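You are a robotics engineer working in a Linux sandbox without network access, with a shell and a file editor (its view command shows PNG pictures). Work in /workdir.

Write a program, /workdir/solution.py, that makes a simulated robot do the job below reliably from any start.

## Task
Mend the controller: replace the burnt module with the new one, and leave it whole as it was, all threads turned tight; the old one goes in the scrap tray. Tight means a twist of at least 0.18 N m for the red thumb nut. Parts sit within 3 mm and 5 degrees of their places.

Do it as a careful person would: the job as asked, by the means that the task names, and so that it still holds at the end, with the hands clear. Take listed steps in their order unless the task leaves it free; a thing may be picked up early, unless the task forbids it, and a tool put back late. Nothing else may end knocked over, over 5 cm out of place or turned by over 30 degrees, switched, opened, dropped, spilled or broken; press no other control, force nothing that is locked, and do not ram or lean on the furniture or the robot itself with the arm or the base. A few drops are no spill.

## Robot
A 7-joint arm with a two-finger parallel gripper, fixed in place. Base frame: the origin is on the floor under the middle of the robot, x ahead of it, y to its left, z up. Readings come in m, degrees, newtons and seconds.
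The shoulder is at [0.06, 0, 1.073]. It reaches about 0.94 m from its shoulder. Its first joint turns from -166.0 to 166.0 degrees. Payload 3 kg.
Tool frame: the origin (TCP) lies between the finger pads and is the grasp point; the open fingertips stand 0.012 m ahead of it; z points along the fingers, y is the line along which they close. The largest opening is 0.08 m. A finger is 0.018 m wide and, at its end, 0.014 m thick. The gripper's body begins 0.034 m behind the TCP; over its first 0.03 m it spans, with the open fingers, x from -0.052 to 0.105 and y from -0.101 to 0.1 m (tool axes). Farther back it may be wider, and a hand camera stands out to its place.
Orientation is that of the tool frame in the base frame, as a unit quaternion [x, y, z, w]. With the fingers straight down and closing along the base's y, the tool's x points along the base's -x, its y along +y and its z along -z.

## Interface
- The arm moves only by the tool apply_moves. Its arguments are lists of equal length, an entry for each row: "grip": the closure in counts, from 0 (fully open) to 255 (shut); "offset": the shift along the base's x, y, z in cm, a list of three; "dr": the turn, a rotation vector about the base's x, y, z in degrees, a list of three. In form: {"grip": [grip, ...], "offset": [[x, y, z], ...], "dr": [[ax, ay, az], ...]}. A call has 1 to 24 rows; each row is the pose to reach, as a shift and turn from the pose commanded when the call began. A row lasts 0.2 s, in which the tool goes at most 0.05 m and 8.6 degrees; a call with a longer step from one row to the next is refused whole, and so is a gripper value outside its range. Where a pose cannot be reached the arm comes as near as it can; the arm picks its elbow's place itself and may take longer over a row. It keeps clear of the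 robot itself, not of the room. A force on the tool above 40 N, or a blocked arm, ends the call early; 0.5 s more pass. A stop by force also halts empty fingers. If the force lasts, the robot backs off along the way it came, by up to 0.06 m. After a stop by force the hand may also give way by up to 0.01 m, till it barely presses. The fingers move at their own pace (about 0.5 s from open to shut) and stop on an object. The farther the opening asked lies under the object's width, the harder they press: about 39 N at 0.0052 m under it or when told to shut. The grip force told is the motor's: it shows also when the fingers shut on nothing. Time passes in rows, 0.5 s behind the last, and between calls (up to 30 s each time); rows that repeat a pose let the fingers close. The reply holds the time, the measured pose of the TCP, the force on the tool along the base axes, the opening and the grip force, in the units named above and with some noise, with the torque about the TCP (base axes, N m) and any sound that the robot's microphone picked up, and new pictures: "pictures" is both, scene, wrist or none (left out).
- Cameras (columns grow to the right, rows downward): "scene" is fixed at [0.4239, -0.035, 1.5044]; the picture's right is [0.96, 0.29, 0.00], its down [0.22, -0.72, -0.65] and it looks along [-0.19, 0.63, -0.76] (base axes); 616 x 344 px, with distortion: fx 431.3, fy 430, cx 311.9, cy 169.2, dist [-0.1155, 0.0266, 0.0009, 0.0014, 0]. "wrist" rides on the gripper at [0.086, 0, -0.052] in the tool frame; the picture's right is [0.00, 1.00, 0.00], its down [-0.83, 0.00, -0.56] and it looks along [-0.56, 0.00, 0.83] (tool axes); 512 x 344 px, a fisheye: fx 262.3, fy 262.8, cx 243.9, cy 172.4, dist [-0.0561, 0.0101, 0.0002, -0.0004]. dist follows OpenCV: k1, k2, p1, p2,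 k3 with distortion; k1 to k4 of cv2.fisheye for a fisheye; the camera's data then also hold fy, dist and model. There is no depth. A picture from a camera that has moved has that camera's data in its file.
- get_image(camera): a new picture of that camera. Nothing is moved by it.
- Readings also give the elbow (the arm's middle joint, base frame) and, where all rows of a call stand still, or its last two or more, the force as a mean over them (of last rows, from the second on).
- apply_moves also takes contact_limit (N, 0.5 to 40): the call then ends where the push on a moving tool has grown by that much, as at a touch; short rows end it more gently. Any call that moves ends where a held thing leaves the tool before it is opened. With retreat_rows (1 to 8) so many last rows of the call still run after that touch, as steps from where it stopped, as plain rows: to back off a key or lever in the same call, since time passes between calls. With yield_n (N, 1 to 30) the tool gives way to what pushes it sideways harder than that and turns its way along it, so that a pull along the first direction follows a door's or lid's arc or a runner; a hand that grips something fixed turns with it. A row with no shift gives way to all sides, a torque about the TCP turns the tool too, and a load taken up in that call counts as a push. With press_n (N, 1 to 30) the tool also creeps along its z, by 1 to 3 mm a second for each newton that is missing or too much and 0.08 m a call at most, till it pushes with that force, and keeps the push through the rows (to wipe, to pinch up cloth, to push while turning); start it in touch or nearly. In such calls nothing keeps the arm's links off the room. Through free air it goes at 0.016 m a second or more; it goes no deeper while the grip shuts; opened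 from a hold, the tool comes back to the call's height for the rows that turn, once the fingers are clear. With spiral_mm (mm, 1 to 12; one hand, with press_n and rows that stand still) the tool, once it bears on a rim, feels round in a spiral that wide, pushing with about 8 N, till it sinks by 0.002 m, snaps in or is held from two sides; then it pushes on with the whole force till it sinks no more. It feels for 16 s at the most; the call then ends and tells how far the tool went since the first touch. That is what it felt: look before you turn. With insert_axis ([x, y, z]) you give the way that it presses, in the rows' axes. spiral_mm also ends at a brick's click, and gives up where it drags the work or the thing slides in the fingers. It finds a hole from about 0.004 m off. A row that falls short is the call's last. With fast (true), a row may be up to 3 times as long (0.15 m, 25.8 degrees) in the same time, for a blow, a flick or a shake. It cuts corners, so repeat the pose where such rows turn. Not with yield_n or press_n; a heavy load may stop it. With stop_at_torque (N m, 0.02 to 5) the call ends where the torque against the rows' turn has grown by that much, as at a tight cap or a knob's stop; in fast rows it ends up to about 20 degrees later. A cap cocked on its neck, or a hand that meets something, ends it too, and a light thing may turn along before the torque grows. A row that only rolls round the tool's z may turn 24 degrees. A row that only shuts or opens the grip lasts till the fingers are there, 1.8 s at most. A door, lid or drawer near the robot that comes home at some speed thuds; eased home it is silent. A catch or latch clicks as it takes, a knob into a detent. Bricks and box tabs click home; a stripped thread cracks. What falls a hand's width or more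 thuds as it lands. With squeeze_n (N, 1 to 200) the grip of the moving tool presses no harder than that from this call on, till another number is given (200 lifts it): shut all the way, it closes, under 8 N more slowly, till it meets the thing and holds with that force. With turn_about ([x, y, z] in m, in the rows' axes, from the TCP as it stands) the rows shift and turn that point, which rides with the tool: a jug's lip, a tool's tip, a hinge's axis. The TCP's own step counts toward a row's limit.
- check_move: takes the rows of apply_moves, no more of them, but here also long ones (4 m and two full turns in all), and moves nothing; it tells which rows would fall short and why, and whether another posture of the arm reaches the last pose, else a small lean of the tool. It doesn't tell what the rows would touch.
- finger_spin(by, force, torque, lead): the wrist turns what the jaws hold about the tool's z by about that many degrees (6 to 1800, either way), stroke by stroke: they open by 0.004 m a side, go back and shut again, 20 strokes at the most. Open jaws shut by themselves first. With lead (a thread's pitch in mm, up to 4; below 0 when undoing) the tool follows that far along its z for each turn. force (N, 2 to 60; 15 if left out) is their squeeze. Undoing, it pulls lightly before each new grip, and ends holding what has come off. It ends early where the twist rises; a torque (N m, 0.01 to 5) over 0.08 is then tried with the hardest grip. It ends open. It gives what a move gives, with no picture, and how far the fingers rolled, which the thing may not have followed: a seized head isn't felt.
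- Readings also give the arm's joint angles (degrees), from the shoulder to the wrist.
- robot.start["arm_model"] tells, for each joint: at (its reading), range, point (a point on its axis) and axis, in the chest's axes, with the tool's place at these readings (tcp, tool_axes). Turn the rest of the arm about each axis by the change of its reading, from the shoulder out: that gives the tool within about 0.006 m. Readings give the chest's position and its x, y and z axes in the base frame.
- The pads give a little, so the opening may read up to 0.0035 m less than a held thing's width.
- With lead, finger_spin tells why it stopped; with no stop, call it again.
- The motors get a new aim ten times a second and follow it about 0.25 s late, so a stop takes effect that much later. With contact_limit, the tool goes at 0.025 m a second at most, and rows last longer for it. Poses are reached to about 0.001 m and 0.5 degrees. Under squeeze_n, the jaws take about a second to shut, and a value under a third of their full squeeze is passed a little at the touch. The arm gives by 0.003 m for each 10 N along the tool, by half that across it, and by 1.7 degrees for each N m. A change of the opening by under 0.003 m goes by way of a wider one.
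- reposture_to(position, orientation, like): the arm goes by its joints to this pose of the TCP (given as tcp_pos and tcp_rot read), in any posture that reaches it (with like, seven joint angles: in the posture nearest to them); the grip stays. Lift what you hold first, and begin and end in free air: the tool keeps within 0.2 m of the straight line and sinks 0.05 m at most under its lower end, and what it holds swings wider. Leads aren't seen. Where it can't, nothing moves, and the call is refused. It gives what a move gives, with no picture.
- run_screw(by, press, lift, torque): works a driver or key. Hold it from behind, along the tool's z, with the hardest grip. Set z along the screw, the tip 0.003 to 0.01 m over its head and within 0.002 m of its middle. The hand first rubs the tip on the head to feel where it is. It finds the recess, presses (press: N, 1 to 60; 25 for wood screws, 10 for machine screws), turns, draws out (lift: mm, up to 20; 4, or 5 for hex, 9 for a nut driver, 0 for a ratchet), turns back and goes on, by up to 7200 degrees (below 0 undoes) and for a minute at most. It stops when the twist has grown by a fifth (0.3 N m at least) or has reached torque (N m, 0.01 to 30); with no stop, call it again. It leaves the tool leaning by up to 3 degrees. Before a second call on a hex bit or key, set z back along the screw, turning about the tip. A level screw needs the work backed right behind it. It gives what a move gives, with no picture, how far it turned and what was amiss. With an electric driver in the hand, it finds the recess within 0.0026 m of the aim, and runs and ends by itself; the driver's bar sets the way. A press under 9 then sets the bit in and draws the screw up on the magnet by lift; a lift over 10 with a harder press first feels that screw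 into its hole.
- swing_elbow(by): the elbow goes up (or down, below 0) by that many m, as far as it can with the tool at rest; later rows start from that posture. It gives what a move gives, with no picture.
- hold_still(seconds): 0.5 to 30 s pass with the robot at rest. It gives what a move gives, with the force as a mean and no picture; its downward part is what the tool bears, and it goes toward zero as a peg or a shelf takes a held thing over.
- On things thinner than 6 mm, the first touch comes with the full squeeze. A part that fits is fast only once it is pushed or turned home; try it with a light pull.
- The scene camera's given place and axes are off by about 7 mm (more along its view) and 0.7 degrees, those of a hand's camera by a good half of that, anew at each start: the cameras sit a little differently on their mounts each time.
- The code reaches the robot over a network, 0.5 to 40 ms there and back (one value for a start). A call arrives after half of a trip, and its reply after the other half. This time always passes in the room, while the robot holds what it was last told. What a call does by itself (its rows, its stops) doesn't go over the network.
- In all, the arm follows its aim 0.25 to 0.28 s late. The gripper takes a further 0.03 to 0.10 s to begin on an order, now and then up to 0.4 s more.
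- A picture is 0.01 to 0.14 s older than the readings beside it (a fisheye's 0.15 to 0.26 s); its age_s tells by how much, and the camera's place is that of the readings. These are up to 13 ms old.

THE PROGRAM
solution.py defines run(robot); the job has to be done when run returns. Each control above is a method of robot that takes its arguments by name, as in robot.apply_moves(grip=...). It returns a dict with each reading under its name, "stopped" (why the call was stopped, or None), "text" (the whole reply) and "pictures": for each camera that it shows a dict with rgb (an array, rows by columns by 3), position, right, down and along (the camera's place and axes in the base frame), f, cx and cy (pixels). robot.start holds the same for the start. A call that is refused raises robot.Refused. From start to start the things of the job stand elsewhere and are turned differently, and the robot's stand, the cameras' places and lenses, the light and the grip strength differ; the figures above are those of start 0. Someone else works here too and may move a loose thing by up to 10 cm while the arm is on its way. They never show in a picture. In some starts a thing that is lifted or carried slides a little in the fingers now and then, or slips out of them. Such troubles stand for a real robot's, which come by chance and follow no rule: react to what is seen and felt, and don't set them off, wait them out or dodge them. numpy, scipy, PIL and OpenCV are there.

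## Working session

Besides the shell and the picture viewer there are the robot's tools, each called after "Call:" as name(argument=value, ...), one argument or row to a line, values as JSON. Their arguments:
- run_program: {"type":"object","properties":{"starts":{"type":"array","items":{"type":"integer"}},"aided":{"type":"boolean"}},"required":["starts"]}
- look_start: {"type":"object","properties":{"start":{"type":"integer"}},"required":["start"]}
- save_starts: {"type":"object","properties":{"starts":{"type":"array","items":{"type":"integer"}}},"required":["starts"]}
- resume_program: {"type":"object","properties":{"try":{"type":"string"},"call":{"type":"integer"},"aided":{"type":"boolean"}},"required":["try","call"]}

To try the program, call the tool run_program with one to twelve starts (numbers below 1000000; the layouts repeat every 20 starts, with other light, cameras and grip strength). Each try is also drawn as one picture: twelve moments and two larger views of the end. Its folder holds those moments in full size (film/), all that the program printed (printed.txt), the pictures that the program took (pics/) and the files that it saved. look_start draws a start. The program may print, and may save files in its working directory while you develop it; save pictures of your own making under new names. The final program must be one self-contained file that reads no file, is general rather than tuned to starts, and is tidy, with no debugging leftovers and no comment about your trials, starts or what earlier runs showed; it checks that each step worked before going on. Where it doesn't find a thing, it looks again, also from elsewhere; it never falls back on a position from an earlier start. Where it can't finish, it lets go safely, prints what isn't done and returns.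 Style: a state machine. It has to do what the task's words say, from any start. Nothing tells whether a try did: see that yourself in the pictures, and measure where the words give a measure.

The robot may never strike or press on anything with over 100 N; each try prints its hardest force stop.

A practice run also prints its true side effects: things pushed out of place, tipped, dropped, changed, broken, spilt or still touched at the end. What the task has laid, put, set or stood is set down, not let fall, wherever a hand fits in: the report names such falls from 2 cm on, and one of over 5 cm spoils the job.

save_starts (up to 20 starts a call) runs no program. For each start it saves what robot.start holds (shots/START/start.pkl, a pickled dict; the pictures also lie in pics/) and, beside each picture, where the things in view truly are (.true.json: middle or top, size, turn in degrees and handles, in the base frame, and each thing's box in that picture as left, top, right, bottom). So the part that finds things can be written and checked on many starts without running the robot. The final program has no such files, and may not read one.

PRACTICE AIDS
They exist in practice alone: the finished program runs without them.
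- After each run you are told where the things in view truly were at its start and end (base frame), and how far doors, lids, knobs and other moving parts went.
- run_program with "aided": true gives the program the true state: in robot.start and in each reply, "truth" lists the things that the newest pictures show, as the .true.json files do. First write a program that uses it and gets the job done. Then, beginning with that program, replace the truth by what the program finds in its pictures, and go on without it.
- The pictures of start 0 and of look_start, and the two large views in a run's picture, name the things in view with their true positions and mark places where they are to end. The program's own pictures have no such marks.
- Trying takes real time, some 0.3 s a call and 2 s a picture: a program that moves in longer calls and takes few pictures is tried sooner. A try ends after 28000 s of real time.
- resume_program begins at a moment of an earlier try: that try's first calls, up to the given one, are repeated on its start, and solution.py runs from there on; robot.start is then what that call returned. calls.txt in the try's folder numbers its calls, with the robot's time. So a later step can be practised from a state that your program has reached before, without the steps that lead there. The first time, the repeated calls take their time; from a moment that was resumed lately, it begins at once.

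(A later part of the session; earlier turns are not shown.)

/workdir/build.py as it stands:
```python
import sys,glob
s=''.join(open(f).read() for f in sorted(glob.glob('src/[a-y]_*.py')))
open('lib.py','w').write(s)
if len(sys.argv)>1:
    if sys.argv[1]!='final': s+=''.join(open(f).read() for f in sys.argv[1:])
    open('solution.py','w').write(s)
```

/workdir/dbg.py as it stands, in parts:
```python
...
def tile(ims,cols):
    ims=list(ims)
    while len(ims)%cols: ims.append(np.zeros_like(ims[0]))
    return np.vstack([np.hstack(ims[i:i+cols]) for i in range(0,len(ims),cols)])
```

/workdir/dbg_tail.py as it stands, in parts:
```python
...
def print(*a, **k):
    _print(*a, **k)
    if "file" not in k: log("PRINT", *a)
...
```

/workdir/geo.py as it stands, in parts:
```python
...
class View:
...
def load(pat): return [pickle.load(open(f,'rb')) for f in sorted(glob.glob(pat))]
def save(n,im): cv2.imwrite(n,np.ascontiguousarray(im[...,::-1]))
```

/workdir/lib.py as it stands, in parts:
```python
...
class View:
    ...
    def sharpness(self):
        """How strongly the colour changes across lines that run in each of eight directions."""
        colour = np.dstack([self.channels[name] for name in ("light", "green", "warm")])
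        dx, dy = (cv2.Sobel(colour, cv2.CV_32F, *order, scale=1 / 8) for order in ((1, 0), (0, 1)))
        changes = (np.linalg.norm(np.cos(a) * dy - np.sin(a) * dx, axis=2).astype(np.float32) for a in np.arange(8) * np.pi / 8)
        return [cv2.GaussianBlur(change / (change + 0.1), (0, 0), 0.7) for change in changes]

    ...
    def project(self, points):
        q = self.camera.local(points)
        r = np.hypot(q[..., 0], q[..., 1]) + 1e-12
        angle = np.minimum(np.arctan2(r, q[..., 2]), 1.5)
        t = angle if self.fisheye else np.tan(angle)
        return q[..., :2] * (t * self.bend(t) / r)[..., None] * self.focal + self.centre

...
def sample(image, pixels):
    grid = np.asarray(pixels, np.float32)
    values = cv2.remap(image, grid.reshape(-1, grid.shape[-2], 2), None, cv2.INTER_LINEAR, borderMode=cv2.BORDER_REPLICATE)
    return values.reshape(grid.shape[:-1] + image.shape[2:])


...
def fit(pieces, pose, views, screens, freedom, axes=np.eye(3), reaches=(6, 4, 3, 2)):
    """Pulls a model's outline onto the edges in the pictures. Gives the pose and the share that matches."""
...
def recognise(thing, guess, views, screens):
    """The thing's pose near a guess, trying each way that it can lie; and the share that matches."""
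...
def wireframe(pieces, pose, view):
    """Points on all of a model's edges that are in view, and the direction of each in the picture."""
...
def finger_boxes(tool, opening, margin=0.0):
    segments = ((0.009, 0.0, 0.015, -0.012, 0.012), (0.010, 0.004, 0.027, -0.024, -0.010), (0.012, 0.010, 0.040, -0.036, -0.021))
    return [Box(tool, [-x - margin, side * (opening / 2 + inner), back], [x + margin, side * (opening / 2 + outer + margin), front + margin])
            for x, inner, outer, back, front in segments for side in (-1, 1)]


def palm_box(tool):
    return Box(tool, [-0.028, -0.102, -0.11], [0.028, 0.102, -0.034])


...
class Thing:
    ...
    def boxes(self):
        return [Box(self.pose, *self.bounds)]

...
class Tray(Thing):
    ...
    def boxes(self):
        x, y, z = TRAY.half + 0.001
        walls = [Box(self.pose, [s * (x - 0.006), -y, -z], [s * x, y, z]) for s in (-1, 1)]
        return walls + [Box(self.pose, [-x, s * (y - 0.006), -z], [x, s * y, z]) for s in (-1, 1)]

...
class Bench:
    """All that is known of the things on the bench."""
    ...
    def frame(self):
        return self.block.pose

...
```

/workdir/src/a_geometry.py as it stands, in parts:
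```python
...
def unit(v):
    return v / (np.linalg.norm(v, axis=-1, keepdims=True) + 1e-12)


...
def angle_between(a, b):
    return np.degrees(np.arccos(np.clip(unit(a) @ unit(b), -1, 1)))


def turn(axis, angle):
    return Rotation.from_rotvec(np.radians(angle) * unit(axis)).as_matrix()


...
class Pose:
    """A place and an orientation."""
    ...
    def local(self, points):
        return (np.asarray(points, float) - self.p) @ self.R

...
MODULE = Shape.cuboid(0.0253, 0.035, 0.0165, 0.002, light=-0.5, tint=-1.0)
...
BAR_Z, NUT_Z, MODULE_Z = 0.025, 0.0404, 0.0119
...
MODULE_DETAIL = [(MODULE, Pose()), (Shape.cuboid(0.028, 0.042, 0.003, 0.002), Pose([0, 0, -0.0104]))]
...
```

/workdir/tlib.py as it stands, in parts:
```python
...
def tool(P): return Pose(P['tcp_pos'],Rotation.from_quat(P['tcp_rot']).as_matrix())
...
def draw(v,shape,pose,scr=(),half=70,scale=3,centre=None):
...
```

```bash
cd /workdir && for s in 0 1 2; do echo == $s; grep -v '^      ' runs/008_start$s/log.txt | grep -v '^    \(refit\|hold\|in hand\|recognise\)' | cut -c1-190 | head -52; done
```

```text
== 0
STATE t=0 FIND_CONTROLLER None
  calibrate 0.89 [427.9 527.1 784.3] -44.94 [ 0.7 -4.5 -1.1]
STATE t=28 FIND_THING scrap tray
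  inspect True scrap tray at [ 111.3 -136.8  -33.5] yaw 159.7 tilt 0.0 ERR [ 0.4 -0.9 -1.2] dyaw 179.7 true tilt 0
STATE t=52 FIND_THING new module
    tabs 0.42
  inspect True new module at [-168.7  -46.4  -33.5] yaw 129.5 tilt 1.1 ERR [ 0.3  1.  -1.2] dyaw -0.6 true tilt 0
STATE t=63 UNSCREW_NUT thumb nut
  inspect True thumb nut at [-98.7   0.2  39.7] yaw -3.6 tilt 3.0 ERR [-1.   0.3 -1.2] dyaw -3.6 true tilt 0
STATE t=253 PARK_NUT thumb nut
  release thumb nut at [-99.3 -34.9  11.5] yaw 104.7 tilt 0.1 ERR [ 0.2 -0.7  0.6] dyaw -60.2 true tilt 0
STATE t=271 FIND_THING thumb nut
  inspect True thumb nut at [-100.1  -34.5   10. ] yaw 102.5 tilt 1.8 ERR [ 0.4  0.4 -1. ] dyaw -62.2 true tilt 0
STATE t=275 UNSCREW_NUT thumb nut
  inspect True thumb nut at [98.6 -0.3 40.6] yaw -0.3 tilt 1.4 ERR [ 0.2  0.  -0.5] dyaw 0.2 true tilt 0
STATE t=463 PARK_NUT thumb nut
  release thumb nut at [ 98.1 -35.   12.7] yaw 150.0 tilt 0.1 ERR [-0.3  1.1  1.6] dyaw -36.7 true tilt 0
STATE t=481 FIND_THING thumb nut
  inspect True thumb nut at [ 98.5 -35.2  10.6] yaw 148.6 tilt 1.5 ERR [-0.2  0.7 -0.4] dyaw -38.2 true tilt 0
STATE t=485 PARK_BAR clamp bar
  inspect True clamp bar at [-0.1  0.1 25.6] yaw 0.0 tilt 0.3 ERR [-0.7  0.5 -0.7] dyaw 0.1 true tilt 0
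  grasp clamp bar Site (array([-25.1,   0. ,  34. ]), 'yaw -90 lean 0 open 0.026 room 2.9') 0.0s
  release clamp bar at [ -0.2 -36.1  19.6] yaw 179.9 tilt 0.3 ERR [-1.1 -0.6 -1.7] dyaw 0.1 true tilt 0
STATE t=527 FIND_THING clamp bar
  inspect True clamp bar at [  0.6 -35.4  20.6] yaw -179.9 tilt 1.1 ERR [-1.   0.1 -0.8] dyaw 0.1 true tilt 0
STATE t=532 SCRAP_MODULE burnt module
  inspect True scrap tray at [ 111.7 -136.4  -32.9] yaw 159.5 tilt 0.0 ERR [ 0.6 -0.8 -1.2] dyaw 179.7 true tilt 0
  inspect False burnt module
    tabs 1.22
  inspect True burnt module at [-168.2  -46.8  -31.6] yaw 129.7 tilt 0.9 ERR [-167.8  -46.4  -44.9] dyaw 129.6 true tilt 0
  grasp burnt module Site (array([-169.2,  -47.9,  -21.2]), 'yaw -50 lean 14 open 0.035 room 1.6') 0.5s
  release burnt module at [ 112.4 -133.3  -27.8] yaw 174.7 tilt 0.3 ERR [ 112.8 -132.8  -41.1] dyaw 174.5 true tilt 0
STATE t=607 FIND_THING burnt module
    tabs 0.71
  inspect True burnt module at [ 112.7 -137.1  -28.9] yaw 174.4 tilt 1.0 ERR [ 111.6 -135.7  -42.2] dyaw 174.6 true tilt 0
STATE t=616 FIT_MODULE new module
  inspect False new module
    tabs 0.00
  inspect True new module at [106.9 -37.8 -27.3] yaw -22.9 tilt 88.6 ERR [-6.6 97.2 -1.6] dyaw 162.2 true tilt 0
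  grasp new module Site None 0.2s
  grasp new module Rest None 0.3s
PRINT Could not fit the new module this time: there is no room to grip the new module.
STATE t=657 FIT_MODULE new module
  inspect False new module
    tabs 0.00
  inspect True new module at [ 112.9 -137.2  -29.6] yaw 174.2 tilt 0.5 ERR [ 0.1  0.6 -1.8] dyaw -0.6 true tilt 0
  grasp new module Site (array([ 112.8, -137.2,  -21.1]), 'yaw -6 lean 0 open 0.035 room 4.1') 0.1s
PRINT Could not fit the new module this time: the new module did not go down into its place.
STATE t=742 FIT_MODULE new module
  release new module at [-259.2   -0.7  -33.8] yaw -59.8 tilt 1.1 ERR [-1.5 -0.7 -1.9] dyaw 0.3 true tilt 0
STATE t=771 FIND_THING new module
    tabs 0.00
== 1
STATE t=0 FIND_CONTROLLER None
  calibrate 0.88 [392.8 633.2 784.8] -45.18 [ 2.3 -1.2 -1.7]
STATE t=29 FIND_THING scrap tray
  inspect True scrap tray at [  52.6 -135.7  -33.3] yaw 165.4 tilt 0.0 ERR [ 0.5 -0.8 -0.5] dyaw 0.3 true tilt 0
STATE t=52 FIND_THING new module
    tabs 0.00
  inspect True new module at [-0.4  5.7  5.1] yaw 169.1 tilt 4.9 ERR [232.9  84.4  37.9] dyaw -157.3 true tilt 0
STATE t=62 UNSCREW_NUT thumb nut
  inspect True thumb nut at [-98.6  -0.5  41.2] yaw -1.5 tilt 0.7 ERR [-0.   0.7  0.9] dyaw -1.8 true tilt 0
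STATE t=255 PARK_NUT thumb nut
  release thumb nut at [-97.4 -35.4  12.2] yaw 119.6 tilt 0.1 ERR [ 0.3 -0.6  1.9] dyaw -49.9 true tilt 0
STATE t=273 FIND_THING thumb nut
  inspect True thumb nut at [-97.1 -34.1  10.7] yaw 123.6 tilt 0.6 ERR [0.2 0.5 0.4] dyaw -45.5 true tilt 0
STATE t=277 UNSCREW_NUT thumb nut
  inspect True thumb nut at [98.   0.5 39.3] yaw 3.8 tilt 4.2 ERR [-0.4  1.  -1. ] dyaw 4.2 true tilt 0
STATE t=463 PARK_NUT thumb nut
  release thumb nut at [ 98.8 -34.1  10.7] yaw 150.0 tilt 0.2 ERR [ 0.4 -0.7  0.3] dyaw -42.9 true tilt 0
STATE t=479 FIND_THING thumb nut
  inspect True thumb nut at [ 98.6 -32.5  10.8] yaw 153.1 tilt 1.4 ERR [0.2 1.  0.4] dyaw -39.8 true tilt 0
STATE t=484 PARK_BAR clamp bar
  inspect True clamp bar at [-0.2  0.1 25.7] yaw -0.1 tilt 1.1 ERR [-0.3  0.1  0.1] dyaw -0.2 true tilt 0
  grasp clamp bar Site (array([24.8, -0.1, 34.2]), 'yaw 90 lean 1 open 0.026 room 2.5') 0.0s
  release clamp bar at [  0.3 -34.2  19.4] yaw -0.2 tilt 0.1 ERR [-0.1  0.2 -1.3] dyaw -0.3 true tilt 0
STATE t=519 FIND_THING clamp bar
  inspect True clamp bar at [  0.4 -33.8  20.6] yaw -0.3 tilt 0.6 ERR [-0.1  0.8 -0.2] dyaw -0.3 true tilt 0
STATE t=524 SCRAP_MODULE burnt module
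  inspect True scrap tray at [  52.7 -135.4  -33. ] yaw 165.4 tilt 0.0 ERR [ 0.5 -0.8 -0.7] dyaw 0.4 true tilt 0
    tabs 0.25
  inspect True burnt module at [-0.1 -0.1 12.3] yaw -0.1 tilt 1.0 ERR [ 0.2  0.2 -0.4] dyaw 0.0 true tilt 0
  grasp burnt module Site (array([-0. , -0.1, 20.8]), 'yaw -0 lean 0 open 0.035 room 1.4') 0.1s
  release burnt module at [  52.3 -134.9  -28.3] yaw -0.1 tilt 0.2 ERR [-0.2  0.5  0. ] dyaw 0.0 true tilt 0
STATE t=566 FIND_THING burnt module
    tabs 0.25
  inspect True burnt module at [  52.5 -135.7  -29.2] yaw -0.5 tilt 1.8 ERR [ 0.1  0.1 -0.8] dyaw -0.5 true tilt 0
STATE t=576 FIT_MODULE new module
  inspect False new module
    tabs 0.25
  inspect True new module at [  52.9 -135.7  -29.3] yaw 180.0 tilt 1.3 ERR [286.1 -57.7   3.2] dyaw -146.1 true tilt 0
  grasp new module Site (array([  52.7, -135.7,  -20.8]), 'yaw -0 lean 1 open 0.035 room 3.9') 0.1s
  release new module at [-0.6 -0.3 10.5] yaw -0.1 tilt 0.3 ERR [233.5  75.4  43.1] dyaw 33.9 true tilt 0
STATE t=649 FIND_THING new module
  inspect False new module
    tabs -0.44
  inspect True new module at [-234.9  -76.4  -33.1] yaw -33.6 tilt 1.0 ERR [-0.3  0.1 -0.5] dyaw 0.3 true tilt 0
STATE t=681 FIT_MODULE new module
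    tabs 0.50
  inspect True new module at [-234.7  -76.6  -33.2] yaw -33.5 tilt 0.9 ERR [-0.2  0.2 -0.6] dyaw 0.3 true tilt 0
  grasp new module Site (array([-234.9,  -76.5,  -19.2]), 'yaw -34 lean 1 open 0.035 room 1.7') 0.2s
PRINT Could not fit the new module this time: the new module did not go down into its place.
STATE t=734 FIT_MODULE new module
PRINT Could not fit the new module this time: the new module did not go down into its place.
STATE t=763 FIT_MODULE new module
== 2
STATE t=0 FIND_CONTROLLER None
  calibrate 0.89 [463.2 561.5 784.5] -44.95 [-0.5  4.2  8. ]
STATE t=28 FIND_THING scrap tray
  inspect True scrap tray at [ 159.4 -141.1  -33. ] yaw 157.1 tilt 0.0 ERR [ 1.1 -2.1 -0.6] dyaw -179.7 true tilt 0
STATE t=52 FIND_THING new module
    tabs -0.50
  inspect True new module at [-192.8  -27.9  -33.6] yaw -155.8 tilt 2.1 ERR [ 0.2 -0.9 -1.1] dyaw 1.4 true tilt 0
STATE t=63 UNSCREW_NUT thumb nut
  inspect True thumb nut at [-98.7  -0.1  40.3] yaw -1.8 tilt 2.7 ERR [-0.1  0.1 -0.3] dyaw -2.0 true tilt 0
STATE t=247 PARK_NUT thumb nut
  release thumb nut at [-98.4 -34.5  12.9] yaw 119.9 tilt 0.3 ERR [ 0.1 -1.1  2.3] dyaw -51.2 true tilt 0
STATE t=265 FIND_THING thumb nut
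  inspect True thumb nut at [-97.7 -33.9  10.6] yaw 120.6 tilt 1.1 ERR [ 0.7 -0.6 -0.1] dyaw -50.2 true tilt 0
STATE t=270 UNSCREW_NUT thumb nut
  inspect True thumb nut at [98.6 -0.2 40.6] yaw -0.8 tilt 1.9 ERR [ 1.1  0.2 -0.1] dyaw -0.3 true tilt 0
STATE t=451 PARK_NUT thumb nut
  release thumb nut at [ 97.4 -34.3  11.9] yaw 149.6 tilt 0.1 ERR [ 0.2 -0.8  1.2] dyaw -12.1 true tilt 0
STATE t=468 FIND_THING thumb nut
  inspect True thumb nut at [ 98.4 -34.   10.6] yaw 148.9 tilt 1.4 ERR [ 0.7 -0.7 -0.2] dyaw -13.1 true tilt 0
STATE t=472 PARK_BAR clamp bar
  inspect True clamp bar at [-0.2  0.1 25.5] yaw -0.1 tilt 0.3 ERR [ 0.3 -0.7 -0.4] dyaw 0.0 true tilt 0
  grasp clamp bar Site (array([24.8,  0.1, 34.1]), 'yaw 90 lean 0 open 0.026 room 2.8') 0.0s
  release clamp bar at [  0.4 -34.   20.7] yaw -179.9 tilt 0.1 ERR [-0.5  0.  -0.2] dyaw 0.1 true tilt 0
STATE t=511 FIND_THING clamp bar
  inspect True clamp bar at [  0.3 -34.3  20.5] yaw -179.8 tilt 0.9 ERR [-0.  -0.7 -0.5] dyaw 0.4 true tilt 0
STATE t=516 SCRAP_MODULE burnt module
  inspect True scrap tray at [ 158.9 -140.5  -32.9] yaw 156.9 tilt 0.0 ERR [ 0.9 -1.8 -0.8] dyaw -179.8 true tilt 0
  inspect False burnt module
    tabs 0.00
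  inspect True burnt module at [-193.2  -27.7  -33.9] yaw -156.2 tilt 1.1 ERR [-191.9  -27.8  -46.8] dyaw -156.0 true tilt 0
  grasp burnt module Site (array([-193.2,  -27.6,  -25.4]), 'yaw -66 lean 1 open 0.045 room 0.6') 0.2s
  release burnt module at [ 157.4 -140.4  -29.8] yaw -83.0 tilt 0.1 ERR [ 158.6 -140.4  -42.6] dyaw -82.8 true tilt 0
STATE t=583 FIND_THING burnt module
    tabs 1.01
  inspect True burnt module at [ 159.7 -141.1  -28.5] yaw -83.3 tilt 1.1 ERR [ 158.9 -141.1  -41.3] dyaw -83.2 true tilt 0
STATE t=592 FIT_MODULE new module
  inspect False new module
  inspect False new module
  inspect False new module
    tabs 0.00
  inspect True new module at [50.1 -0.4 11.1] yaw -179.5 tilt 1.9 ERR [-108.3  139.    39.3] dyaw -96.5 true tilt 0
  grasp new module Site (array([49.8, -0.4, 19.6]), 'yaw -179 lean 2 open 0.035 room -0.5') 0.4s
PRINT Could not fit the new module this time: the new module did not go down into its place.
STATE t=695 FIT_MODULE new module
PRINT Could not fit the new module this time: the new module did not go down into its place.
STATE t=723 FIT_MODULE new module
PRINT Could not fit the new module this time: the new module did not go down into its place.
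STATE t=752 FIT_MODULE new module
PRINT Could not fit the new module this time: the new module did not go down into its place.
STATE t=780 FIT_MODULE new module
PRINT Could not fit the new module this time: the new module did not go down into its place.
STATE t=809 FIT_MODULE new module
```

```bash
cd /workdir && sed -n '/STATE t=588/,/STATE t=670/p' runs/008_start5/log.txt | grep '^      ' | cut -c1-230 | head -70
```

```text
      apply t=591 [-214.2  -14.5   57. ] yaw 0.0 lean 0.1 F [0.0, 0.4, 0.3] gap 33.8/0 q7 43  
      pic 56
      apply t=594 [-218.9  -11.4   55.9] yaw 80.1 lean 0.3 F [0.3, -0.7, 0.0] gap 33.8/0 q7 -32  
      pic 57
      apply t=599 [-216.   -12.9   56.4] yaw -140.2 lean 0.5 F [0.2, 0.2, 0.2] gap 33.8/0 q7 -166  
      pic 58
      apply t=604 [-219.   -11.1   28.6] yaw 73.4 lean 6.9 F [-0.7, 0.0, 0.2] gap 33.8/0 q7 -26  
      apply t=605 [-218.9  -10.2   27.4] yaw 66.1 lean 7.1 F [0.3, 0.7, 0.2] gap 33.8/0 q7 -19  
      apply t=606 [-218.9  -10.2   27.3] yaw 66.1 lean 7.1 F [-0.2, -0.6, -1.3] gap 35.1/0 q7 -19  
      pic 59
      apply t=608 [-220.    -8.7    2. ] yaw 66.1 lean 7.1 F [1.0, -1.1, -0.1] gap 35.1/0 q7 -19  
      apply t=609 [-220.9  -11.     1.7] yaw 66.1 lean 7.1 F [0.6, 0.6, 0.4] gap 35.1/0 q7 -19  
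      apply t=611 [-219.1  -13.2  -18.2] yaw 66.1 lean 7.1 F [0.3, -1.1, 1.2] gap 35.1/0 q7 -19 {'contact_limit': 6} 
      apply t=612 [-218.3  -10.5  -18.5] yaw 66.1 lean 6.7 F [0.6, -0.3, 0.4] gap 35.1/0 q7 -19  
      apply t=612 [-218.9  -10.9  -18.2] yaw 65.7 lean 7.1 F [-0.3, -0.5, 0.5] gap 35.1/0 q7 -19  
      apply t=614 [-218.9  -10.9  -18.1] yaw 65.7 lean 7.2 F [1.0, -1.0, 0.9] gap 24.8/42 q7 -19  
      pic 60
      apply t=616 [-218.9  -11.2    6.4] yaw 65.5 lean 7.1 F [-0.2, 0.1, -0.6] gap 24.8/42 q7 -19 {'contact_limit': 12} 
      pic 61
      apply t=622 [-26.8  -2.3  92.5] yaw 165.6 lean 6.8 F [0.5, 0.6, -1.1] gap 24.7/42 q7 -117  
      apply t=624 [-0.7 -3.  61.7] yaw -179.6 lean 7.9 F [-0.2, -0.2, -1.3] gap 24.7/42 q7 -130  
      pic 62
      apply t=626 [ 0.6 -1.2 37. ] yaw -179.9 lean 8.1 F [-0.1, -0.1, -1.7] gap 24.7/42 q7 -130  
      pic 63
      apply t=628 [ 1.  -2.  37.7] yaw -180.0 lean 7.9 F [0.6, -0.4, -0.3] gap 24.7/42 q7 -130  
      pic 64
      apply t=630 [-0.7 -3.5 35.3] yaw 179.5 lean 7.9 F [0.0, -0.8, -0.7] gap 24.7/42 q7 -129  
      apply t=631 [-0.3 -1.9 35.3] yaw -180.0 lean 7.6 F [-0.4, -0.5, -0.1] gap 24.7/42 q7 -130  
      apply t=632 [ 0.3 -2.7 36.1] yaw -179.9 lean 7.9 F [-0.5, -0.7, 0.0] gap 24.7/42 q7 -129  
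      apply t=633 [ 0.  -2.5 34.8] yaw -179.9 lean 7.9 F [-0.3, 0.7, -0.4] gap 24.7/42 q7 -129  
      apply t=634 [ 0.3 -2.5 27. ] yaw -179.9 lean 7.9 F [0.5, 0.1, 0.3] gap 24.7/42 q7 -129 {'contact_limit': 3.5} stopped in row 7: the force on the tool changed by as much as was asked; the commanded pose now lies on the row's 
      apply t=635 [ 0.3 -2.6 27. ] yaw -179.9 lean 7.9 F [0.1, -0.4, -0.5] gap 33.5/0 q7 -129  
      apply t=637 [ 0.3 -5.7 48.6] yaw -179.9 lean 7.9 F [0.0, -0.7, -0.1] gap 33.5/0 q7 -130  
      apply t=638 [ 0.8 -5.7 68.4] yaw 179.9 lean 7.9 F [0.3, -0.2, 0.1] gap 33.5/0 q7 -131  
      apply t=642 [ -0.4   1.6 103.4] yaw 80.0 lean 0.2 F [-0.4, 0.3, 0.1] gap 33.5/0 q7 -47  
      pic 65
      apply t=645 [ -1.7  -0.2 103.1] yaw 0.4 lean 0.4 F [-0.4, -0.7, 0.0] gap 33.5/0 q7 26  
      pic 66
      apply t=648 [  1.7  -0.5 101.5] yaw -80.5 lean 0.3 F [-0.2, -0.1, 0.1] gap 33.5/0 q7 101  
      pic 67
      apply t=652 [ 170.8 -150.3  176.6] yaw 0.1 lean 4.2 F [-0.6, 0.3, -0.5] gap 33.5/0 q7 5  
      pic 68
      apply t=654 [  1.2 -52.5 175.1] yaw 0.0 lean 4.1 F [0.2, 0.3, -0.2] gap 33.5/0 q7 24  
      pic 69
      apply t=656 [-169.  -151.5  174.5] yaw 0.0 lean 4.1 F [-0.9, -0.1, -0.7] gap 33.5/0 q7 43  
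      pic 70
      apply t=664 [  93.7 -127.5   59.6] yaw -79.9 lean 0.5 F [-0.2, -0.7, 0.2] gap 33.5/0 q7 95  
      pic 71
      apply t=667 [  93.4 -126.3   60.8] yaw -0.1 lean 0.1 F [0.0, -0.1, 0.1] gap 33.5/0 q7 21  
      pic 72
      apply t=670 [  92.  -125.6   59.2] yaw 80.1 lean 0.2 F [-0.7, -0.1, -0.2] gap 33.5/0 q7 -52  
      pic 73
```

```bash
cd /workdir && cat > rl.py <<'E'
from tlib import *
def P_(run,n): return pickle.load(open('runs/%s/x%03d.pkl'%(run,n),'rb'))
def view_(P):
    T=tool(P); return View(P,Pose(*P['mount']),finger_boxes(T,P['gap']+0.002,0.002)+[palm_box(T)])
def bench_(P):
    b=Bench()
    for t,x in zip([b.block,b.tray,b.pad]+b.parts,P['beliefs']): t.pose=None if x is None else Pose(*x)
    b.socket_x=P['socket']; return b
def true_(P,name,near=None,dz=0):
    c=[t for t in P['truth'] if t['name']==name and 'centre' in t]
    if not c: return None
    t=min(c,key=lambda t:0 if near is None else np.linalg.norm(t['centre']-near))
    return Pose(np.array(t['centre'])+dz*Z,turn(Z,t['yaw']))
E
grep -n "pic\|inspect\|STATE" runs/008_start0/log.txt | sed -n '/SCRAP_MODULE/,+12p' | cut -c1-100 | head -14; grep -n "pic\|inspect\|STATE" runs/008_start2/log.txt | sed -n '/SCRAP_MODULE/,+12p' | cut -c1-100 | head -10; cat dbg.py | head -30; grep -n "def save" -A4 geo.py
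```

```text
232:STATE t=532 SCRAP_MODULE burnt module
234:      pic 45
236:      pic 46
239:  inspect True scrap tray at [ 111.7 -136.4  -32.9] yaw 159.5 tilt 0.0 ERR [ 0.6 -0.8 -1.2] dyaw
241:      pic 47
243:      pic 48
245:      pic 49
248:  inspect False burnt module
250:      pic 50
252:      pic 51
254:      pic 52
264:      pic 53
266:      pic 54
212:STATE t=516 SCRAP_MODULE burnt module
214:      pic 43
216:      pic 44
219:  inspect True scrap tray at [ 158.9 -140.5  -32.9] yaw 156.9 tilt 0.0 ERR [ 0.9 -1.8 -0.8] dyaw
221:      pic 45
223:      pic 46
225:      pic 47
228:  inspect False burnt module
230:      pic 48
232:      pic 49
import numpy as np, cv2
from geo import load,save
def box_edges(lo,hi):
    c=np.array([[x,y,z] for x in (lo[0],hi[0]) for y in (lo[1],hi[1]) for z in (lo[2],hi[2])])
    return [(c[i],c[j]) for i in range(8) for j in range(i+1,8) if bin(i^j).count('1')==1]
def crop(v,centre,half,scale,boxes=(),pose=None,col=(255,255,0)):
    x,y=np.round(v.project(np.array(centre))).astype(int)
    M=np.array([[scale,0,(half-x)*scale],[0,scale,(half-y)*scale]],float)
    im=cv2.warpAffine(v.rgb,M,(int(2*half*scale),int(2*half*scale)),flags=cv2.INTER_CUBIC)
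    im=(255*(im/255.)**0.7).astype(np.uint8)
    for lo,hi in boxes:
        for a,b in box_edges(lo,hi):
            p=v.project(pose.at(np.linspace(a,b,8)))*scale+M[:,2]
            cv2.polylines(im,[np.round(p*16).astype(np.int32)],False,col,1,cv2.LINE_AA,4)
    return im
def tile(ims,cols):
    ims=list(ims)
    while len(ims)%cols: ims.append(np.zeros_like(ims[0]))
    return np.vstack([np.hstack(ims[i:i+cols]) for i in range(0,len(ims),cols)])
27:def save(n,im): cv2.imwrite(n,np.ascontiguousarray(im[...,::-1]))
```

```bash
cd /workdir && cat > u1.py <<'E'
from rl import *
ims=[]
for run,ns,nm in (('008_start0',(47,48,49),'burnt'),('008_start2',(45,46,47),'burnt'),('008_start5',(65,66,67),'new')):
    Ps=[P_(run,n) for n in ns]; vs=[view_(P) for P in Ps]; b=bench_(Ps[0]); th=getattr(b,nm)
    pose,share=recognise(th,th.pose,vs,b.boxes(th)); print(share)
    ims+=[draw(v,MODULE,pose,b.boxes(th),50,4) for v in vs]
save('v/a.png',tile(ims,3))
E
python u1.py
```

```text
0.6146788990825688
0.5384615384615384
0.5990783410138248
```

View /workdir/v/a.png

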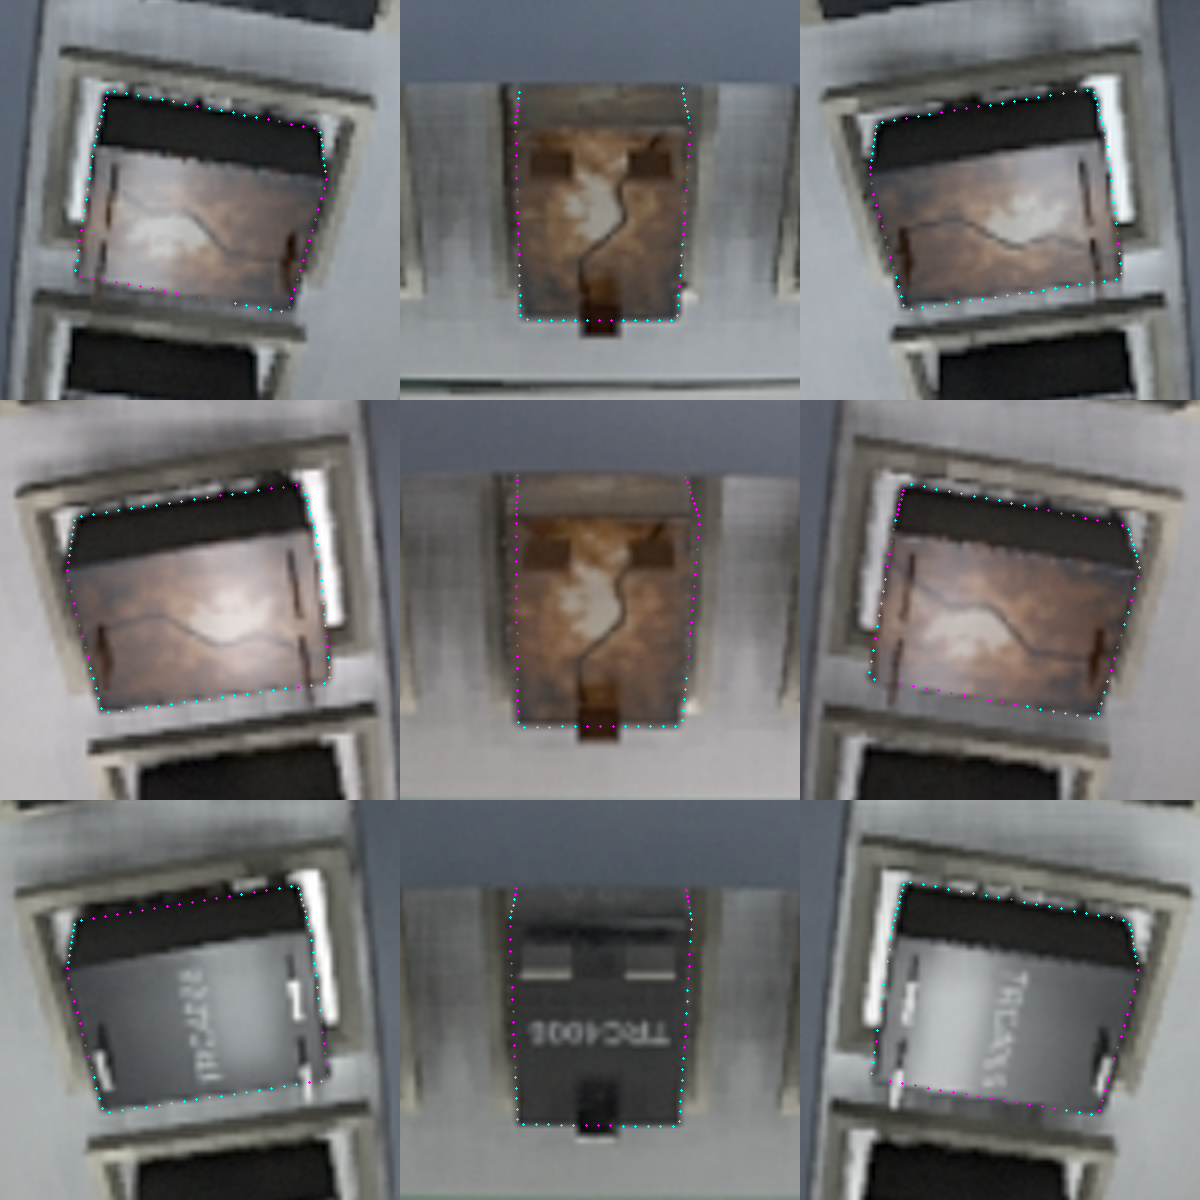

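```bash
cd /workdir && sed -n '1,/STATE t=62/p' runs/008_start1/log.txt | grep -v '^      a' | cut -c1-150 | grep -v "foam\|tray at" ; sed -n '/STATE t=576/,/STATE t=649/p' runs/008_start1/log.txt | grep -v '^      a' | cut -c1-150 | head -20; cat runs/008_start1/calls.txt | sed -n '1,3p;200,203p'; ls -la --time-style=full-iso runs/008_start*/x000.pkl runs/008_start*/film.png
```

```text
STATE t=0 FIND_CONTROLLER None
      pic 0
      pic 1
      pic 2
      pic 3
      pic 4
      pic 5
      pic 6
      pic 7
  calibrate 0.88 [392.8 633.2 784.8] -45.18 [ 2.3 -1.2 -1.7]
      pic 8
      pic 9
      pic 10
    recognise 0.88 new module at [-234.1  -77.2  -32.8] yaw 147.9 tilt 1.9 ERR [-0.5  0.6  0.1] dyaw -178.2 true tilt 0 (8 views, 1.8s)
    recognise 0.68 new module at [-1.2 -0.8  8.5] yaw -1.7 tilt 16.4 ERR [232.9  77.2  41.3] dyaw 32.2 true tilt 0 (8 views, 1.6s)
    recognise 0.94 new module at [1.2 5.3 2.4] yaw 163.3 tilt 4.3 ERR [234.9  83.1  35.3] dyaw -162.9 true tilt 0 (8 views, 1.6s)
    recognise 0.69 new module at [82.4  0.9 16.9] yaw 108.9 tilt 94.8 ERR [316.   76.5  47.5] dyaw 142.8 true tilt 0 (8 views, 1.7s)
    recognise 0.70 new module at [-49.9   0.3  11.2] yaw 179.9 tilt 1.1 ERR [183.6  78.1  44.1] dyaw -146.3 true tilt 0 (8 views, 1.6s)
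    recognise 0.81 new module at [-96.1 -41.4 -30.3] yaw -74.1 tilt 87.0 ERR [137.4  34.3   0.7] dyaw -40.3 true tilt 0 (8 views, 1.7s)
    recognise 0.68 new module at [82.3  0.8 17. ] yaw 103.9 tilt 85.2 ERR [315.8  80.6  48. ] dyaw 137.7 true tilt 0 (8 views, 1.8s)
    recognise 0.50 new module at [ 83.5  56.5 -23.6] yaw 80.9 tilt 14.4 ERR [317.1 133.8   9.3] dyaw 114.7 true tilt 0 (8 views, 0.9s)
STATE t=29 FIND_THING scrap tray
      pic 11
      pic 12
    refit 0.88 [230.3 100.3   0.2] [ 0.1 -0.  -0. ] 0.05
STATE t=52 FIND_THING new module
      pic 13
      pic 14
      pic 15
    refit 0.73 [230.3 100.3   0.2] [-0.2  0.  -0.1] -0.27
    recognise 0.79 new module at [-0.4  5.7  5.1] yaw 169.1 tilt 4.9 ERR [232.9  84.4  37.9] dyaw -157.3 true tilt 0 (3 views, 0.2s)
    tabs 0.00
  inspect True new module at [-0.4  5.7  5.1] yaw 169.1 tilt 4.9 ERR [232.9  84.4  37.9] dyaw -157.3 true tilt 0
STATE t=62 UNSCREW_NUT thumb nut
STATE t=576 FIT_MODULE new module
      pic 57
      pic 58
      pic 59
    refit 0.88 [230.3 100.3   0.2] [-1.  -0.9  0.1] 0.03
    recognise 0.45 new module at [-0.4  3.3  2.8] yaw 173.5 tilt 11.8 ERR [232.6  80.2  35.2] dyaw -152.6 true tilt 0 (3 views, 0.3s)
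  inspect False new module
      pic 60
      pic 61
      pic 62
    recognise 0.94 new module at [-233.2  -76.4  -31.9] yaw 148.2 tilt 3.1 ERR [0.  0.2 0.5] dyaw -177.9 true tilt 0 (3 views, 0.4s)
    recognise 0.90 new module at [-47.9  -2.   13. ] yaw 177.6 tilt 12.3 ERR [184.8  74.5  45.3] dyaw -148.5 true tilt 0 (3 views, 0.3s)
    recognise 0.95 new module at [51.5  0.4 11. ] yaw 180.0 tilt 0.8 ERR [284.7  76.9  43.4] dyaw -146.1 true tilt 0 (3 views, 0.3s)
    recognise 0.92 new module at [-96.4 -40.6 -32.8] yaw 157.1 tilt 91.6 ERR [136.8  33.8  -2.5] dyaw -168.9 true tilt 0 (3 views, 0.3s)
    recognise 0.85 new module at [ 97.6 -37.2 -34.4] yaw 90.1 tilt 0.3 ERR [330.8  39.4  -2. ] dyaw 124.0 true tilt 0 (3 views, 0.0s)
    recognise 0.53 new module at [-378.2   -4.9  -26.9] yaw 179.2 tilt 35.4 ERR [-146.2   71.8    5.2] dyaw -146.8 true tilt 0 (3 views, 0.3s)
    recognise 1.00 new module at [  53.2 -135.1  -28.1] yaw 179.6 tilt 0.6 ERR [286.4 -58.5   4.3] dyaw -146.5 true tilt 0 (3 views, 0.3s)
    recognise 0.44 new module at [-331.2   -9.   -26.6] yaw -173.9 tilt 35.1 ERR [-99.2  67.6   5.4] dyaw -139.9 true tilt 0 (3 views, 0.3s)
      pic 63
      pic 64
1 0.0 s get_image
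2 4.2 s apply_moves
3 4.2 s get_image
200 621.6 s get_image
201 627.2 s apply_moves
202 630.1 s apply_moves
203 630.1 s get_image
-rw-r--r-- 1 agent agent 1460115 1970-01-01 00:00:00.000000000 +0000 runs/008_start0/film.png
-rw-r--r-- 1 agent agent  638193 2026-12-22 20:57:15.139071307 +0000 runs/008_start0/x000.pkl
-rw-r--r-- 1 agent agent 1334465 1970-01-01 00:00:00.000000000 +0000 runs/008_start1/film.png
-rw-r--r-- 1 agent agent  637665 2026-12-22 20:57:15.881067918 +0000 runs/008_start1/x000.pkl
-rw-r--r-- 1 agent agent 1340132 1970-01-01 00:00:00.000000000 +0000 runs/008_start2/film.png
-rw-r--r-- 1 agent agent  637926 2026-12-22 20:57:15.053384806 +0000 runs/008_start2/x000.pkl
-rw-r--r-- 1 agent agent 1353371 1970-01-01 00:00:00.000000000 +0000 runs/008_start5/film.png
-rw-r--r-- 1 agent agent  638053 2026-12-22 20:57:14.787717786 +0000 runs/008_start5/x000.pkl
```

```bash
cd /workdir && cat > u2.py <<'E'
from rl import *
ims=[]
def strength(pieces,pose,vs,scr):
    out=[]
    for v in vs:
        old=v.screens; v.screens=old+scr
        pts,d=wireframe(pieces,pose,v); v.screens=old
        px=v.project(pts)
        out.append(sum(sample(v.sharpness[k],px[None,d==k]).sum() for k in set(d))/max(len(pts),30))
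    return np.array(out)
for run,ns,nm in (('008_start0',(47,48,49),'burnt'),('008_start2',(45,46,47),'burnt'),('008_start5',(65,66,67),'new'),('008_start1',(57,58,59),'new')):
    Ps=[P_(run,n) for n in ns]; vs=[view_(P) for P in Ps]; b=bench_(Ps[-1]); th=getattr(b,nm)
    g=b.frame*Pose([0,0,MODULE_Z])
    pose,share=fit([(MODULE,Pose())],g,vs,b.boxes(th),th.freedom); print(share,b.frame.local(pose.p)*1e3,angle_between(pose.R[:,2],Z),strength(MODULE_DETAIL,pose,vs,b.boxes(th)))
    ims+=[draw(v,MODULE,pose,b.boxes(th),50,3) for v in vs]
save('v/a.png',tile(ims[9:],3))
E
python u2.py
```

```text
0.6146788990825688 [ 0.44 -0.48 12.23] 2.4041708764563605 [0.63 0.56 0.64]
0.5384615384615384 [ 0.54  0.04 12.22] 3.6827348445483374 [0.6  0.47 0.59]
0.5898617511520737 [-0.71  0.01 11.71] 1.5289860305464025 [0.61 0.53 0.62]
0.2948717948717949 [-0.73 -0.14 20.52] 14.112033382571134 [0.23 0.2  0.21]
```

View /workdir/v/a.png

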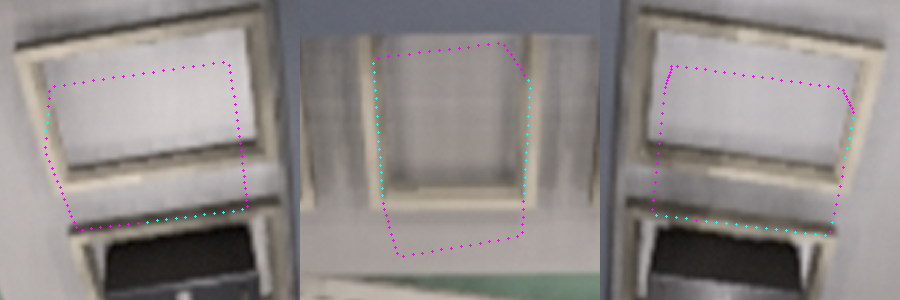

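```bash
cd /workdir && ls -la --time-style=full-iso runs/008_start*/log.txt; grep -h "stopped\|spin\|finge" runs/008_start5/log.txt | grep finge | cut -c1-330 | head -8; grep -h "stopped in" runs/008_start*/log.txt | sed 's/.*stopped in row [0-9]*: //' | cut -c1-70 | sort | uniq -c; grep -h "out of reach" runs/008_start*/log.txt | wc -l; sed -n '/STATE t=62 /,/STATE t=272/p' runs/008_start5/log.txt | grep '^      [af]' | cut -c1-150
```

```text
-rw-r--r-- 1 agent agent 96967 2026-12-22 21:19:05.370313954 +0000 runs/008_start0/log.txt
-rw-r--r-- 1 agent agent 71382 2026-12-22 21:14:22.558302025 +0000 runs/008_start1/log.txt
-rw-r--r-- 1 agent agent 51749 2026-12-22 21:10:46.490292912 +0000 runs/008_start2/log.txt
-rw-r--r-- 1 agent agent 62357 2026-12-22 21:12:34.282297459 +0000 runs/008_start5/log.txt
      finge t=146 [-97.9  -0.3  48. ] yaw -119.6 lean 0.9 F [0.9, 0.8, -0.5] gap 38.8/0 q7 -189 {'by': -1800, 'lead': -1.0, 'force': 20} fingers rolled: -960.0 | strokes: 6
      finge t=220 [-97.2  -1.1  51.2] yaw -119.3 lean 0.7 F [-0.8, -0.7, -0.2] gap 38.9/0 q7 -189 {'by': -1800, 'lead': -1.0, 'force': 20} fingers rolled: -900.0 | strokes: 6
      finge t=252 [-97.9  -1.4  56.9] yaw -119.4 lean 0.9 F [0.2, -0.3, 0.1] gap 24.8/20 q7 -190 {'by': -1800, 'lead': -1.0, 'force': 20} fingers rolled: -360.0 | strokes: 3 | stopped: it has come off its thread and is still held
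      finge t=360 [99.8 -0.1 49. ] yaw -129.3 lean 0.7 F [-0.9, 0.4, 0.7] gap 39.0/0 q7 -192 {'by': -1800, 'lead': -1.0, 'force': 20} fingers rolled: -950.0 | strokes: 6
      finge t=435 [99.3 -1.2 53.1] yaw -129.3 lean 1.0 F [-0.2, -0.2, -0.4] gap 39.0/0 q7 -191 {'by': -1800, 'lead': -1.0, 'force': 20} fingers rolled: -900.0 | strokes: 6
      finge t=466 [98.7 -0.7 59.2] yaw -129.3 lean 1.1 F [0.6, 1.0, -0.2] gap 24.8/21 q7 -191 {'by': -1800, 'lead': -1.0, 'force': 20} fingers rolled: -360.0 | strokes: 3 | stopped: it has come off its thread and is still held
     58 the force on the tool changed by as much as was asked; the commanded p
      2 the force on the tool passed its limit at 41 N (the readings are from 
      4 the force on the tool passed its limit at 42 N (the readings are from 
      2 the force on the tool passed its limit at 43 N (the readings are from 
      4 the force on the tool passed its limit at 44 N (the readings are from 
      7 the force on the tool passed its limit at 45 N (the readings are from 
      3 the force on the tool passed its limit at 46 N (the readings are from 
      4 the force on the tool passed its limit at 47 N (the readings are from 
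      4 the force on the tool passed its limit at 48 N (the readings are from 
      7 the force on the tool passed its limit at 49 N (the readings are from 
     14 the force on the tool passed its limit at 50 N (the readings are from 
      2 the force on the tool passed its limit at 51 N (the readings are from 
     10 the force on the tool passed its limit at 52 N (the readings are from 
      4 the force on the tool passed its limit at 53 N (the readings are from 
     12 the force on the tool passed its limit at 54 N (the readings are from 
      5 the force on the tool passed its limit at 55 N (the readings are from 
      4 the force on the tool passed its limit at 56 N (the readings are from 
      1 the force on the tool passed its limit at 57 N (the readings are from 
0
      apply t=67 [-97.2   0.1 131.9] yaw 79.9 lean 0.4 F [0.2, 0.5, 0.3] gap 79.9/0 q7 -47  
      apply t=71 [-99.7  -0.2 129.8] yaw -0.1 lean 0.1 F [0.1, 0.1, 0.6] gap 79.9/0 q7 28  
      apply t=72 [-99.4   0.4  90.1] yaw -0.0 lean 0.1 F [0.7, -0.4, 0.6] gap 79.9/0 q7 28  
      apply t=73 [-99.4   0.4  90.2] yaw -0.0 lean 0.1 F [0.3, -0.9, -0.1] gap 40.3/0 q7 28  
      apply t=74 [-97.2   0.3  65.1] yaw -0.0 lean 0.1 F [-0.2, -0.6, 0.5] gap 40.3/0 q7 28  
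      apply t=76 [-95.8   0.4  44. ] yaw -0.0 lean 0.1 F [0.2, 0.0, -0.3] gap 40.3/0 q7 28 {'contact_limit': 6} 
      apply t=77 [-98.3  -0.   45.5] yaw -0.0 lean 0.4 F [-1.3, 0.1, 0.3] gap 40.3/0 q7 28  
      apply t=78 [-98.3  -0.   44.3] yaw -0.0 lean 0.1 F [0.9, 0.0, 0.2] gap 40.3/0 q7 28  
      apply t=79 [-97.5   0.7  45.8] yaw -0.0 lean 0.1 F [0.1, -0.8, 1.2] gap 40.3/0 q7 28  
      apply t=80 [-98.9  -0.9  44.9] yaw -0.0 lean 0.2 F [0.0, 0.0, 0.2] gap 40.3/0 q7 28  
      finge t=146 [-97.9  -0.3  48. ] yaw -119.6 lean 0.9 F [0.9, 0.8, -0.5] gap 38.8/0 q7 -189 {'by': -1800, 'lead': -1.0, 'force': 20} fingers rolle
      finge t=220 [-97.2  -1.1  51.2] yaw -119.3 lean 0.7 F [-0.8, -0.7, -0.2] gap 38.9/0 q7 -189 {'by': -1800, 'lead': -1.0, 'force': 20} fingers rol
      finge t=252 [-97.9  -1.4  56.9] yaw -119.4 lean 0.9 F [0.2, -0.3, 0.1] gap 24.8/20 q7 -190 {'by': -1800, 'lead': -1.0, 'force': 20} fingers roll
      apply t=254 [-99.2  -1.4  81.6] yaw -119.4 lean 0.8 F [0.9, -0.8, 0.0] gap 24.6/41 q7 -190 {'contact_limit': 12} 
      apply t=259 [-97.4 -21.7  82.6] yaw 84.4 lean 0.3 F [0.6, 0.5, 0.2] gap 24.6/41 q7 -44  
      apply t=263 [-96.6 -36.9  45. ] yaw -9.4 lean 0.4 F [0.5, -0.3, -0.8] gap 24.6/41 q7 43  
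      apply t=265 [-98.3 -33.5  20.6] yaw -9.9 lean 0.6 F [0.5, 0.5, 0.0] gap 24.6/40 q7 44  
      apply t=266 [-97.  -34.9  20.3] yaw -9.6 lean 0.6 F [-0.4, -0.6, -0.5] gap 24.6/41 q7 44  
      apply t=267 [-98.6 -35.2  18.6] yaw -9.6 lean 0.6 F [0.2, 1.1, -1.2] gap 24.6/41 q7 44  
      apply t=268 [-98.4 -35.1  16.5] yaw -9.6 lean 0.6 F [0.4, 0.7, 0.5] gap 24.6/41 q7 44 {'contact_limit': 3.5} stopped in row 3: the force on the 
      apply t=270 [-98.4 -35.1  16.5] yaw -9.6 lean 0.6 F [0.0, 0.2, 0.1] gap 33.7/0 q7 44  
      apply t=271 [-98.1 -35.7  37.9] yaw -9.6 lean 0.6 F [0.8, -0.2, 0.0] gap 33.7/0 q7 44  
      apply t=272 [-98.6 -35.   58.2] yaw -9.6 lean 0.6 F [-0.7, -0.1, 0.6] gap 33.7/0 q7 43  
```

```bash
cd /workdir && grep -h -B2 "passed its limit" runs/008_start5/log.txt | cut -c1-330 | head -12; cat > exp_tail.py <<'E'

import pickle
def run(robot):
    rng=np.random.default_rng(1); out=[]
    def go(kind,offs,**k):
        r=robot.apply_moves(grip=[0]*len(offs),offset=[(100*np.array(o)).tolist() for o in offs],dr=[[0,0,0]]*len(offs),**k)
        out.append((kind,np.array(offs[-1]),np.array(r['tcp_pos']),np.array(r['tcp_rot']),r['time']))
    go('init',[[0.03*k,0.015*k,-0.012*k] for k in range(1,9)])
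    for size in (0.0002,0.0005,0.001,0.003,0.01):
        for i in range(8):
            d=unit(rng.normal(size=3))*size
            go('tiny %g'%size,[d,d]); go('tiny %g'%size,[-d,-d])
    for i in range(6):
        go('down',[[0,0,-0.002*k] for k in (1,2,3,4,5,5)],contact_limit=4); go('up',[[0,0,0.01]]*2)
    for i in range(6):
        go('down rest',[[0,0,-0.002*k] for k in (1,2,3,4,5,5,5,5,5,5)]); go('still',[[0,0,0]]*3); go('up',[[0,0,0.01]]*2)
    for i in range(12): go('step down',[[0,0,-0.001]]*2)
    pickle.dump(out,open('moves.pkl','wb'))
E
python build.py exp_tail.py
```

```text
    hold [1.1 0.  5.8] new module at [-0.5  2.7 41.4] yaw 0.3 tilt 0.3 ERR [-1.6  2.8 30. ] dyaw 0.0 true tilt 0
    refit 0.99 [230.3 100.3   0.2] [0.2 0.  0.1] 0.04
      apply t=712 [-2.2  2.  45.9] yaw -179.7 lean 2.0 F [0.3, 0.9, -0.5] gap 25.3/42 q7 -138  stopped in row 2: the force on the tool passed its limit at 48 N (the readings are from after the stop); the commanded pose is now the measured one
      apply t=713 [-1.9  1.8 45.5] yaw 179.9 lean 2.4 F [-2.0, 1.7, 32.4] gap 25.3/42 q7 -138  
      apply t=714 [-2.5  2.3 43.6] yaw 179.9 lean 2.4 F [0.1, -0.2, -0.7] gap 25.3/42 q7 -138  stopped in row 2: the force on the tool passed its limit at 45 N (the readings are from after the stop); the commanded pose is now the measured one
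--
    hold [-0.  -0.   7.9] new module at [-0.6  3.3 39.9] yaw -0.0 tilt 0.3 ERR [-1.7  3.4 28.6] dyaw -0.3 true tilt 0
    refit 0.92 [230.3 100.3   0.2] [-0.   0.2  0.1] 0.05
      apply t=811 [-1.6  4.5 48. ] yaw 0.1 lean 0.5 F [0.1, 0.4, 3.2] gap 24.9/42 q7 32  stopped in row 2: the force on the tool passed its limit at 47 N (the readings are from after the stop); the commanded pose is now the measured one
      apply t=812 [-1.9  4.6 47.6] yaw 0.2 lean 0.3 F [-1.3, -4.1, 35.9] gap 24.9/42 q7 32  
      apply t=813 [-3.3  5.6 47.5] yaw 0.2 lean 0.0 F [0.4, -1.0, 4.6] gap 24.9/42 q7 32  stopped in row 2: the force on the tool passed its limit at 55 N (the readings are from after the stop); the commanded pose is now the measured one
--
```

Call:
run_program(
  starts=[5],
  aided=true,
)

```text
start 5: the program ran to its end; ended at 131 s after 123 calls; force stops 0; side effects: none; picture: runs/009_start5/film.png
truly, at the start (base frame, m): power module middle [0.322, 0.633, 0.799], turned -45.0 degrees; new module middle [0.195, 0.744, 0.754], turned -159.0 degrees; power module middle [0.392, 0.562, 0.799], turned -45.0 degrees; clamp bar middle [0.357, 0.598, 0.81], turned -45.0 degrees; red thumb nut middle [0.288, 0.667, 0.822], turned -45.0 degrees; red thumb nut middle [0.426, 0.528, 0.822], turned -45.0 degrees; burnt module middle [0.357, 0.598, 0.799], turned -45.0 degrees; scrap tray top [0.334, 0.444, 0.744], turned -53.0 degrees; scrap tray middle [0.334, 0.444, 0.752], turned -53.0 degrees; pink foam pad middle [0.148, 0.629, 0.746], turned -42.0 degrees; heater controller block middle [0.357, 0.598, 0.782], turned -45.0 degrees
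truly, at the end (base frame, m): power module middle [0.322, 0.633, 0.799], turned -45.0 degrees; new module middle [0.195, 0.744, 0.754], turned -159.0 degrees; power module middle [0.392, 0.562, 0.799], turned -45.0 degrees; clamp bar middle [0.357, 0.598, 0.81], turned -45.0 degrees; red thumb nut middle [0.288, 0.667, 0.822], turned -45.0 degrees; red thumb nut middle [0.426, 0.528, 0.822], turned -45.0 degrees; burnt module middle [0.357, 0.598, 0.799], turned -45.0 degrees; scrap tray top [0.334, 0.444, 0.744], turned -53.0 degrees; heater controller block middle [0.357, 0.598, 0.782], turned -45.0 degrees; scrap tray middle [0.334, 0.444, 0.752], turned -53.0 degrees; pink foam pad middle [0.148, 0.629, 0.746], turned -42.0 degrees; leaflet middle [0.538, 0.8, 0.873], turned -39.0 degrees
```

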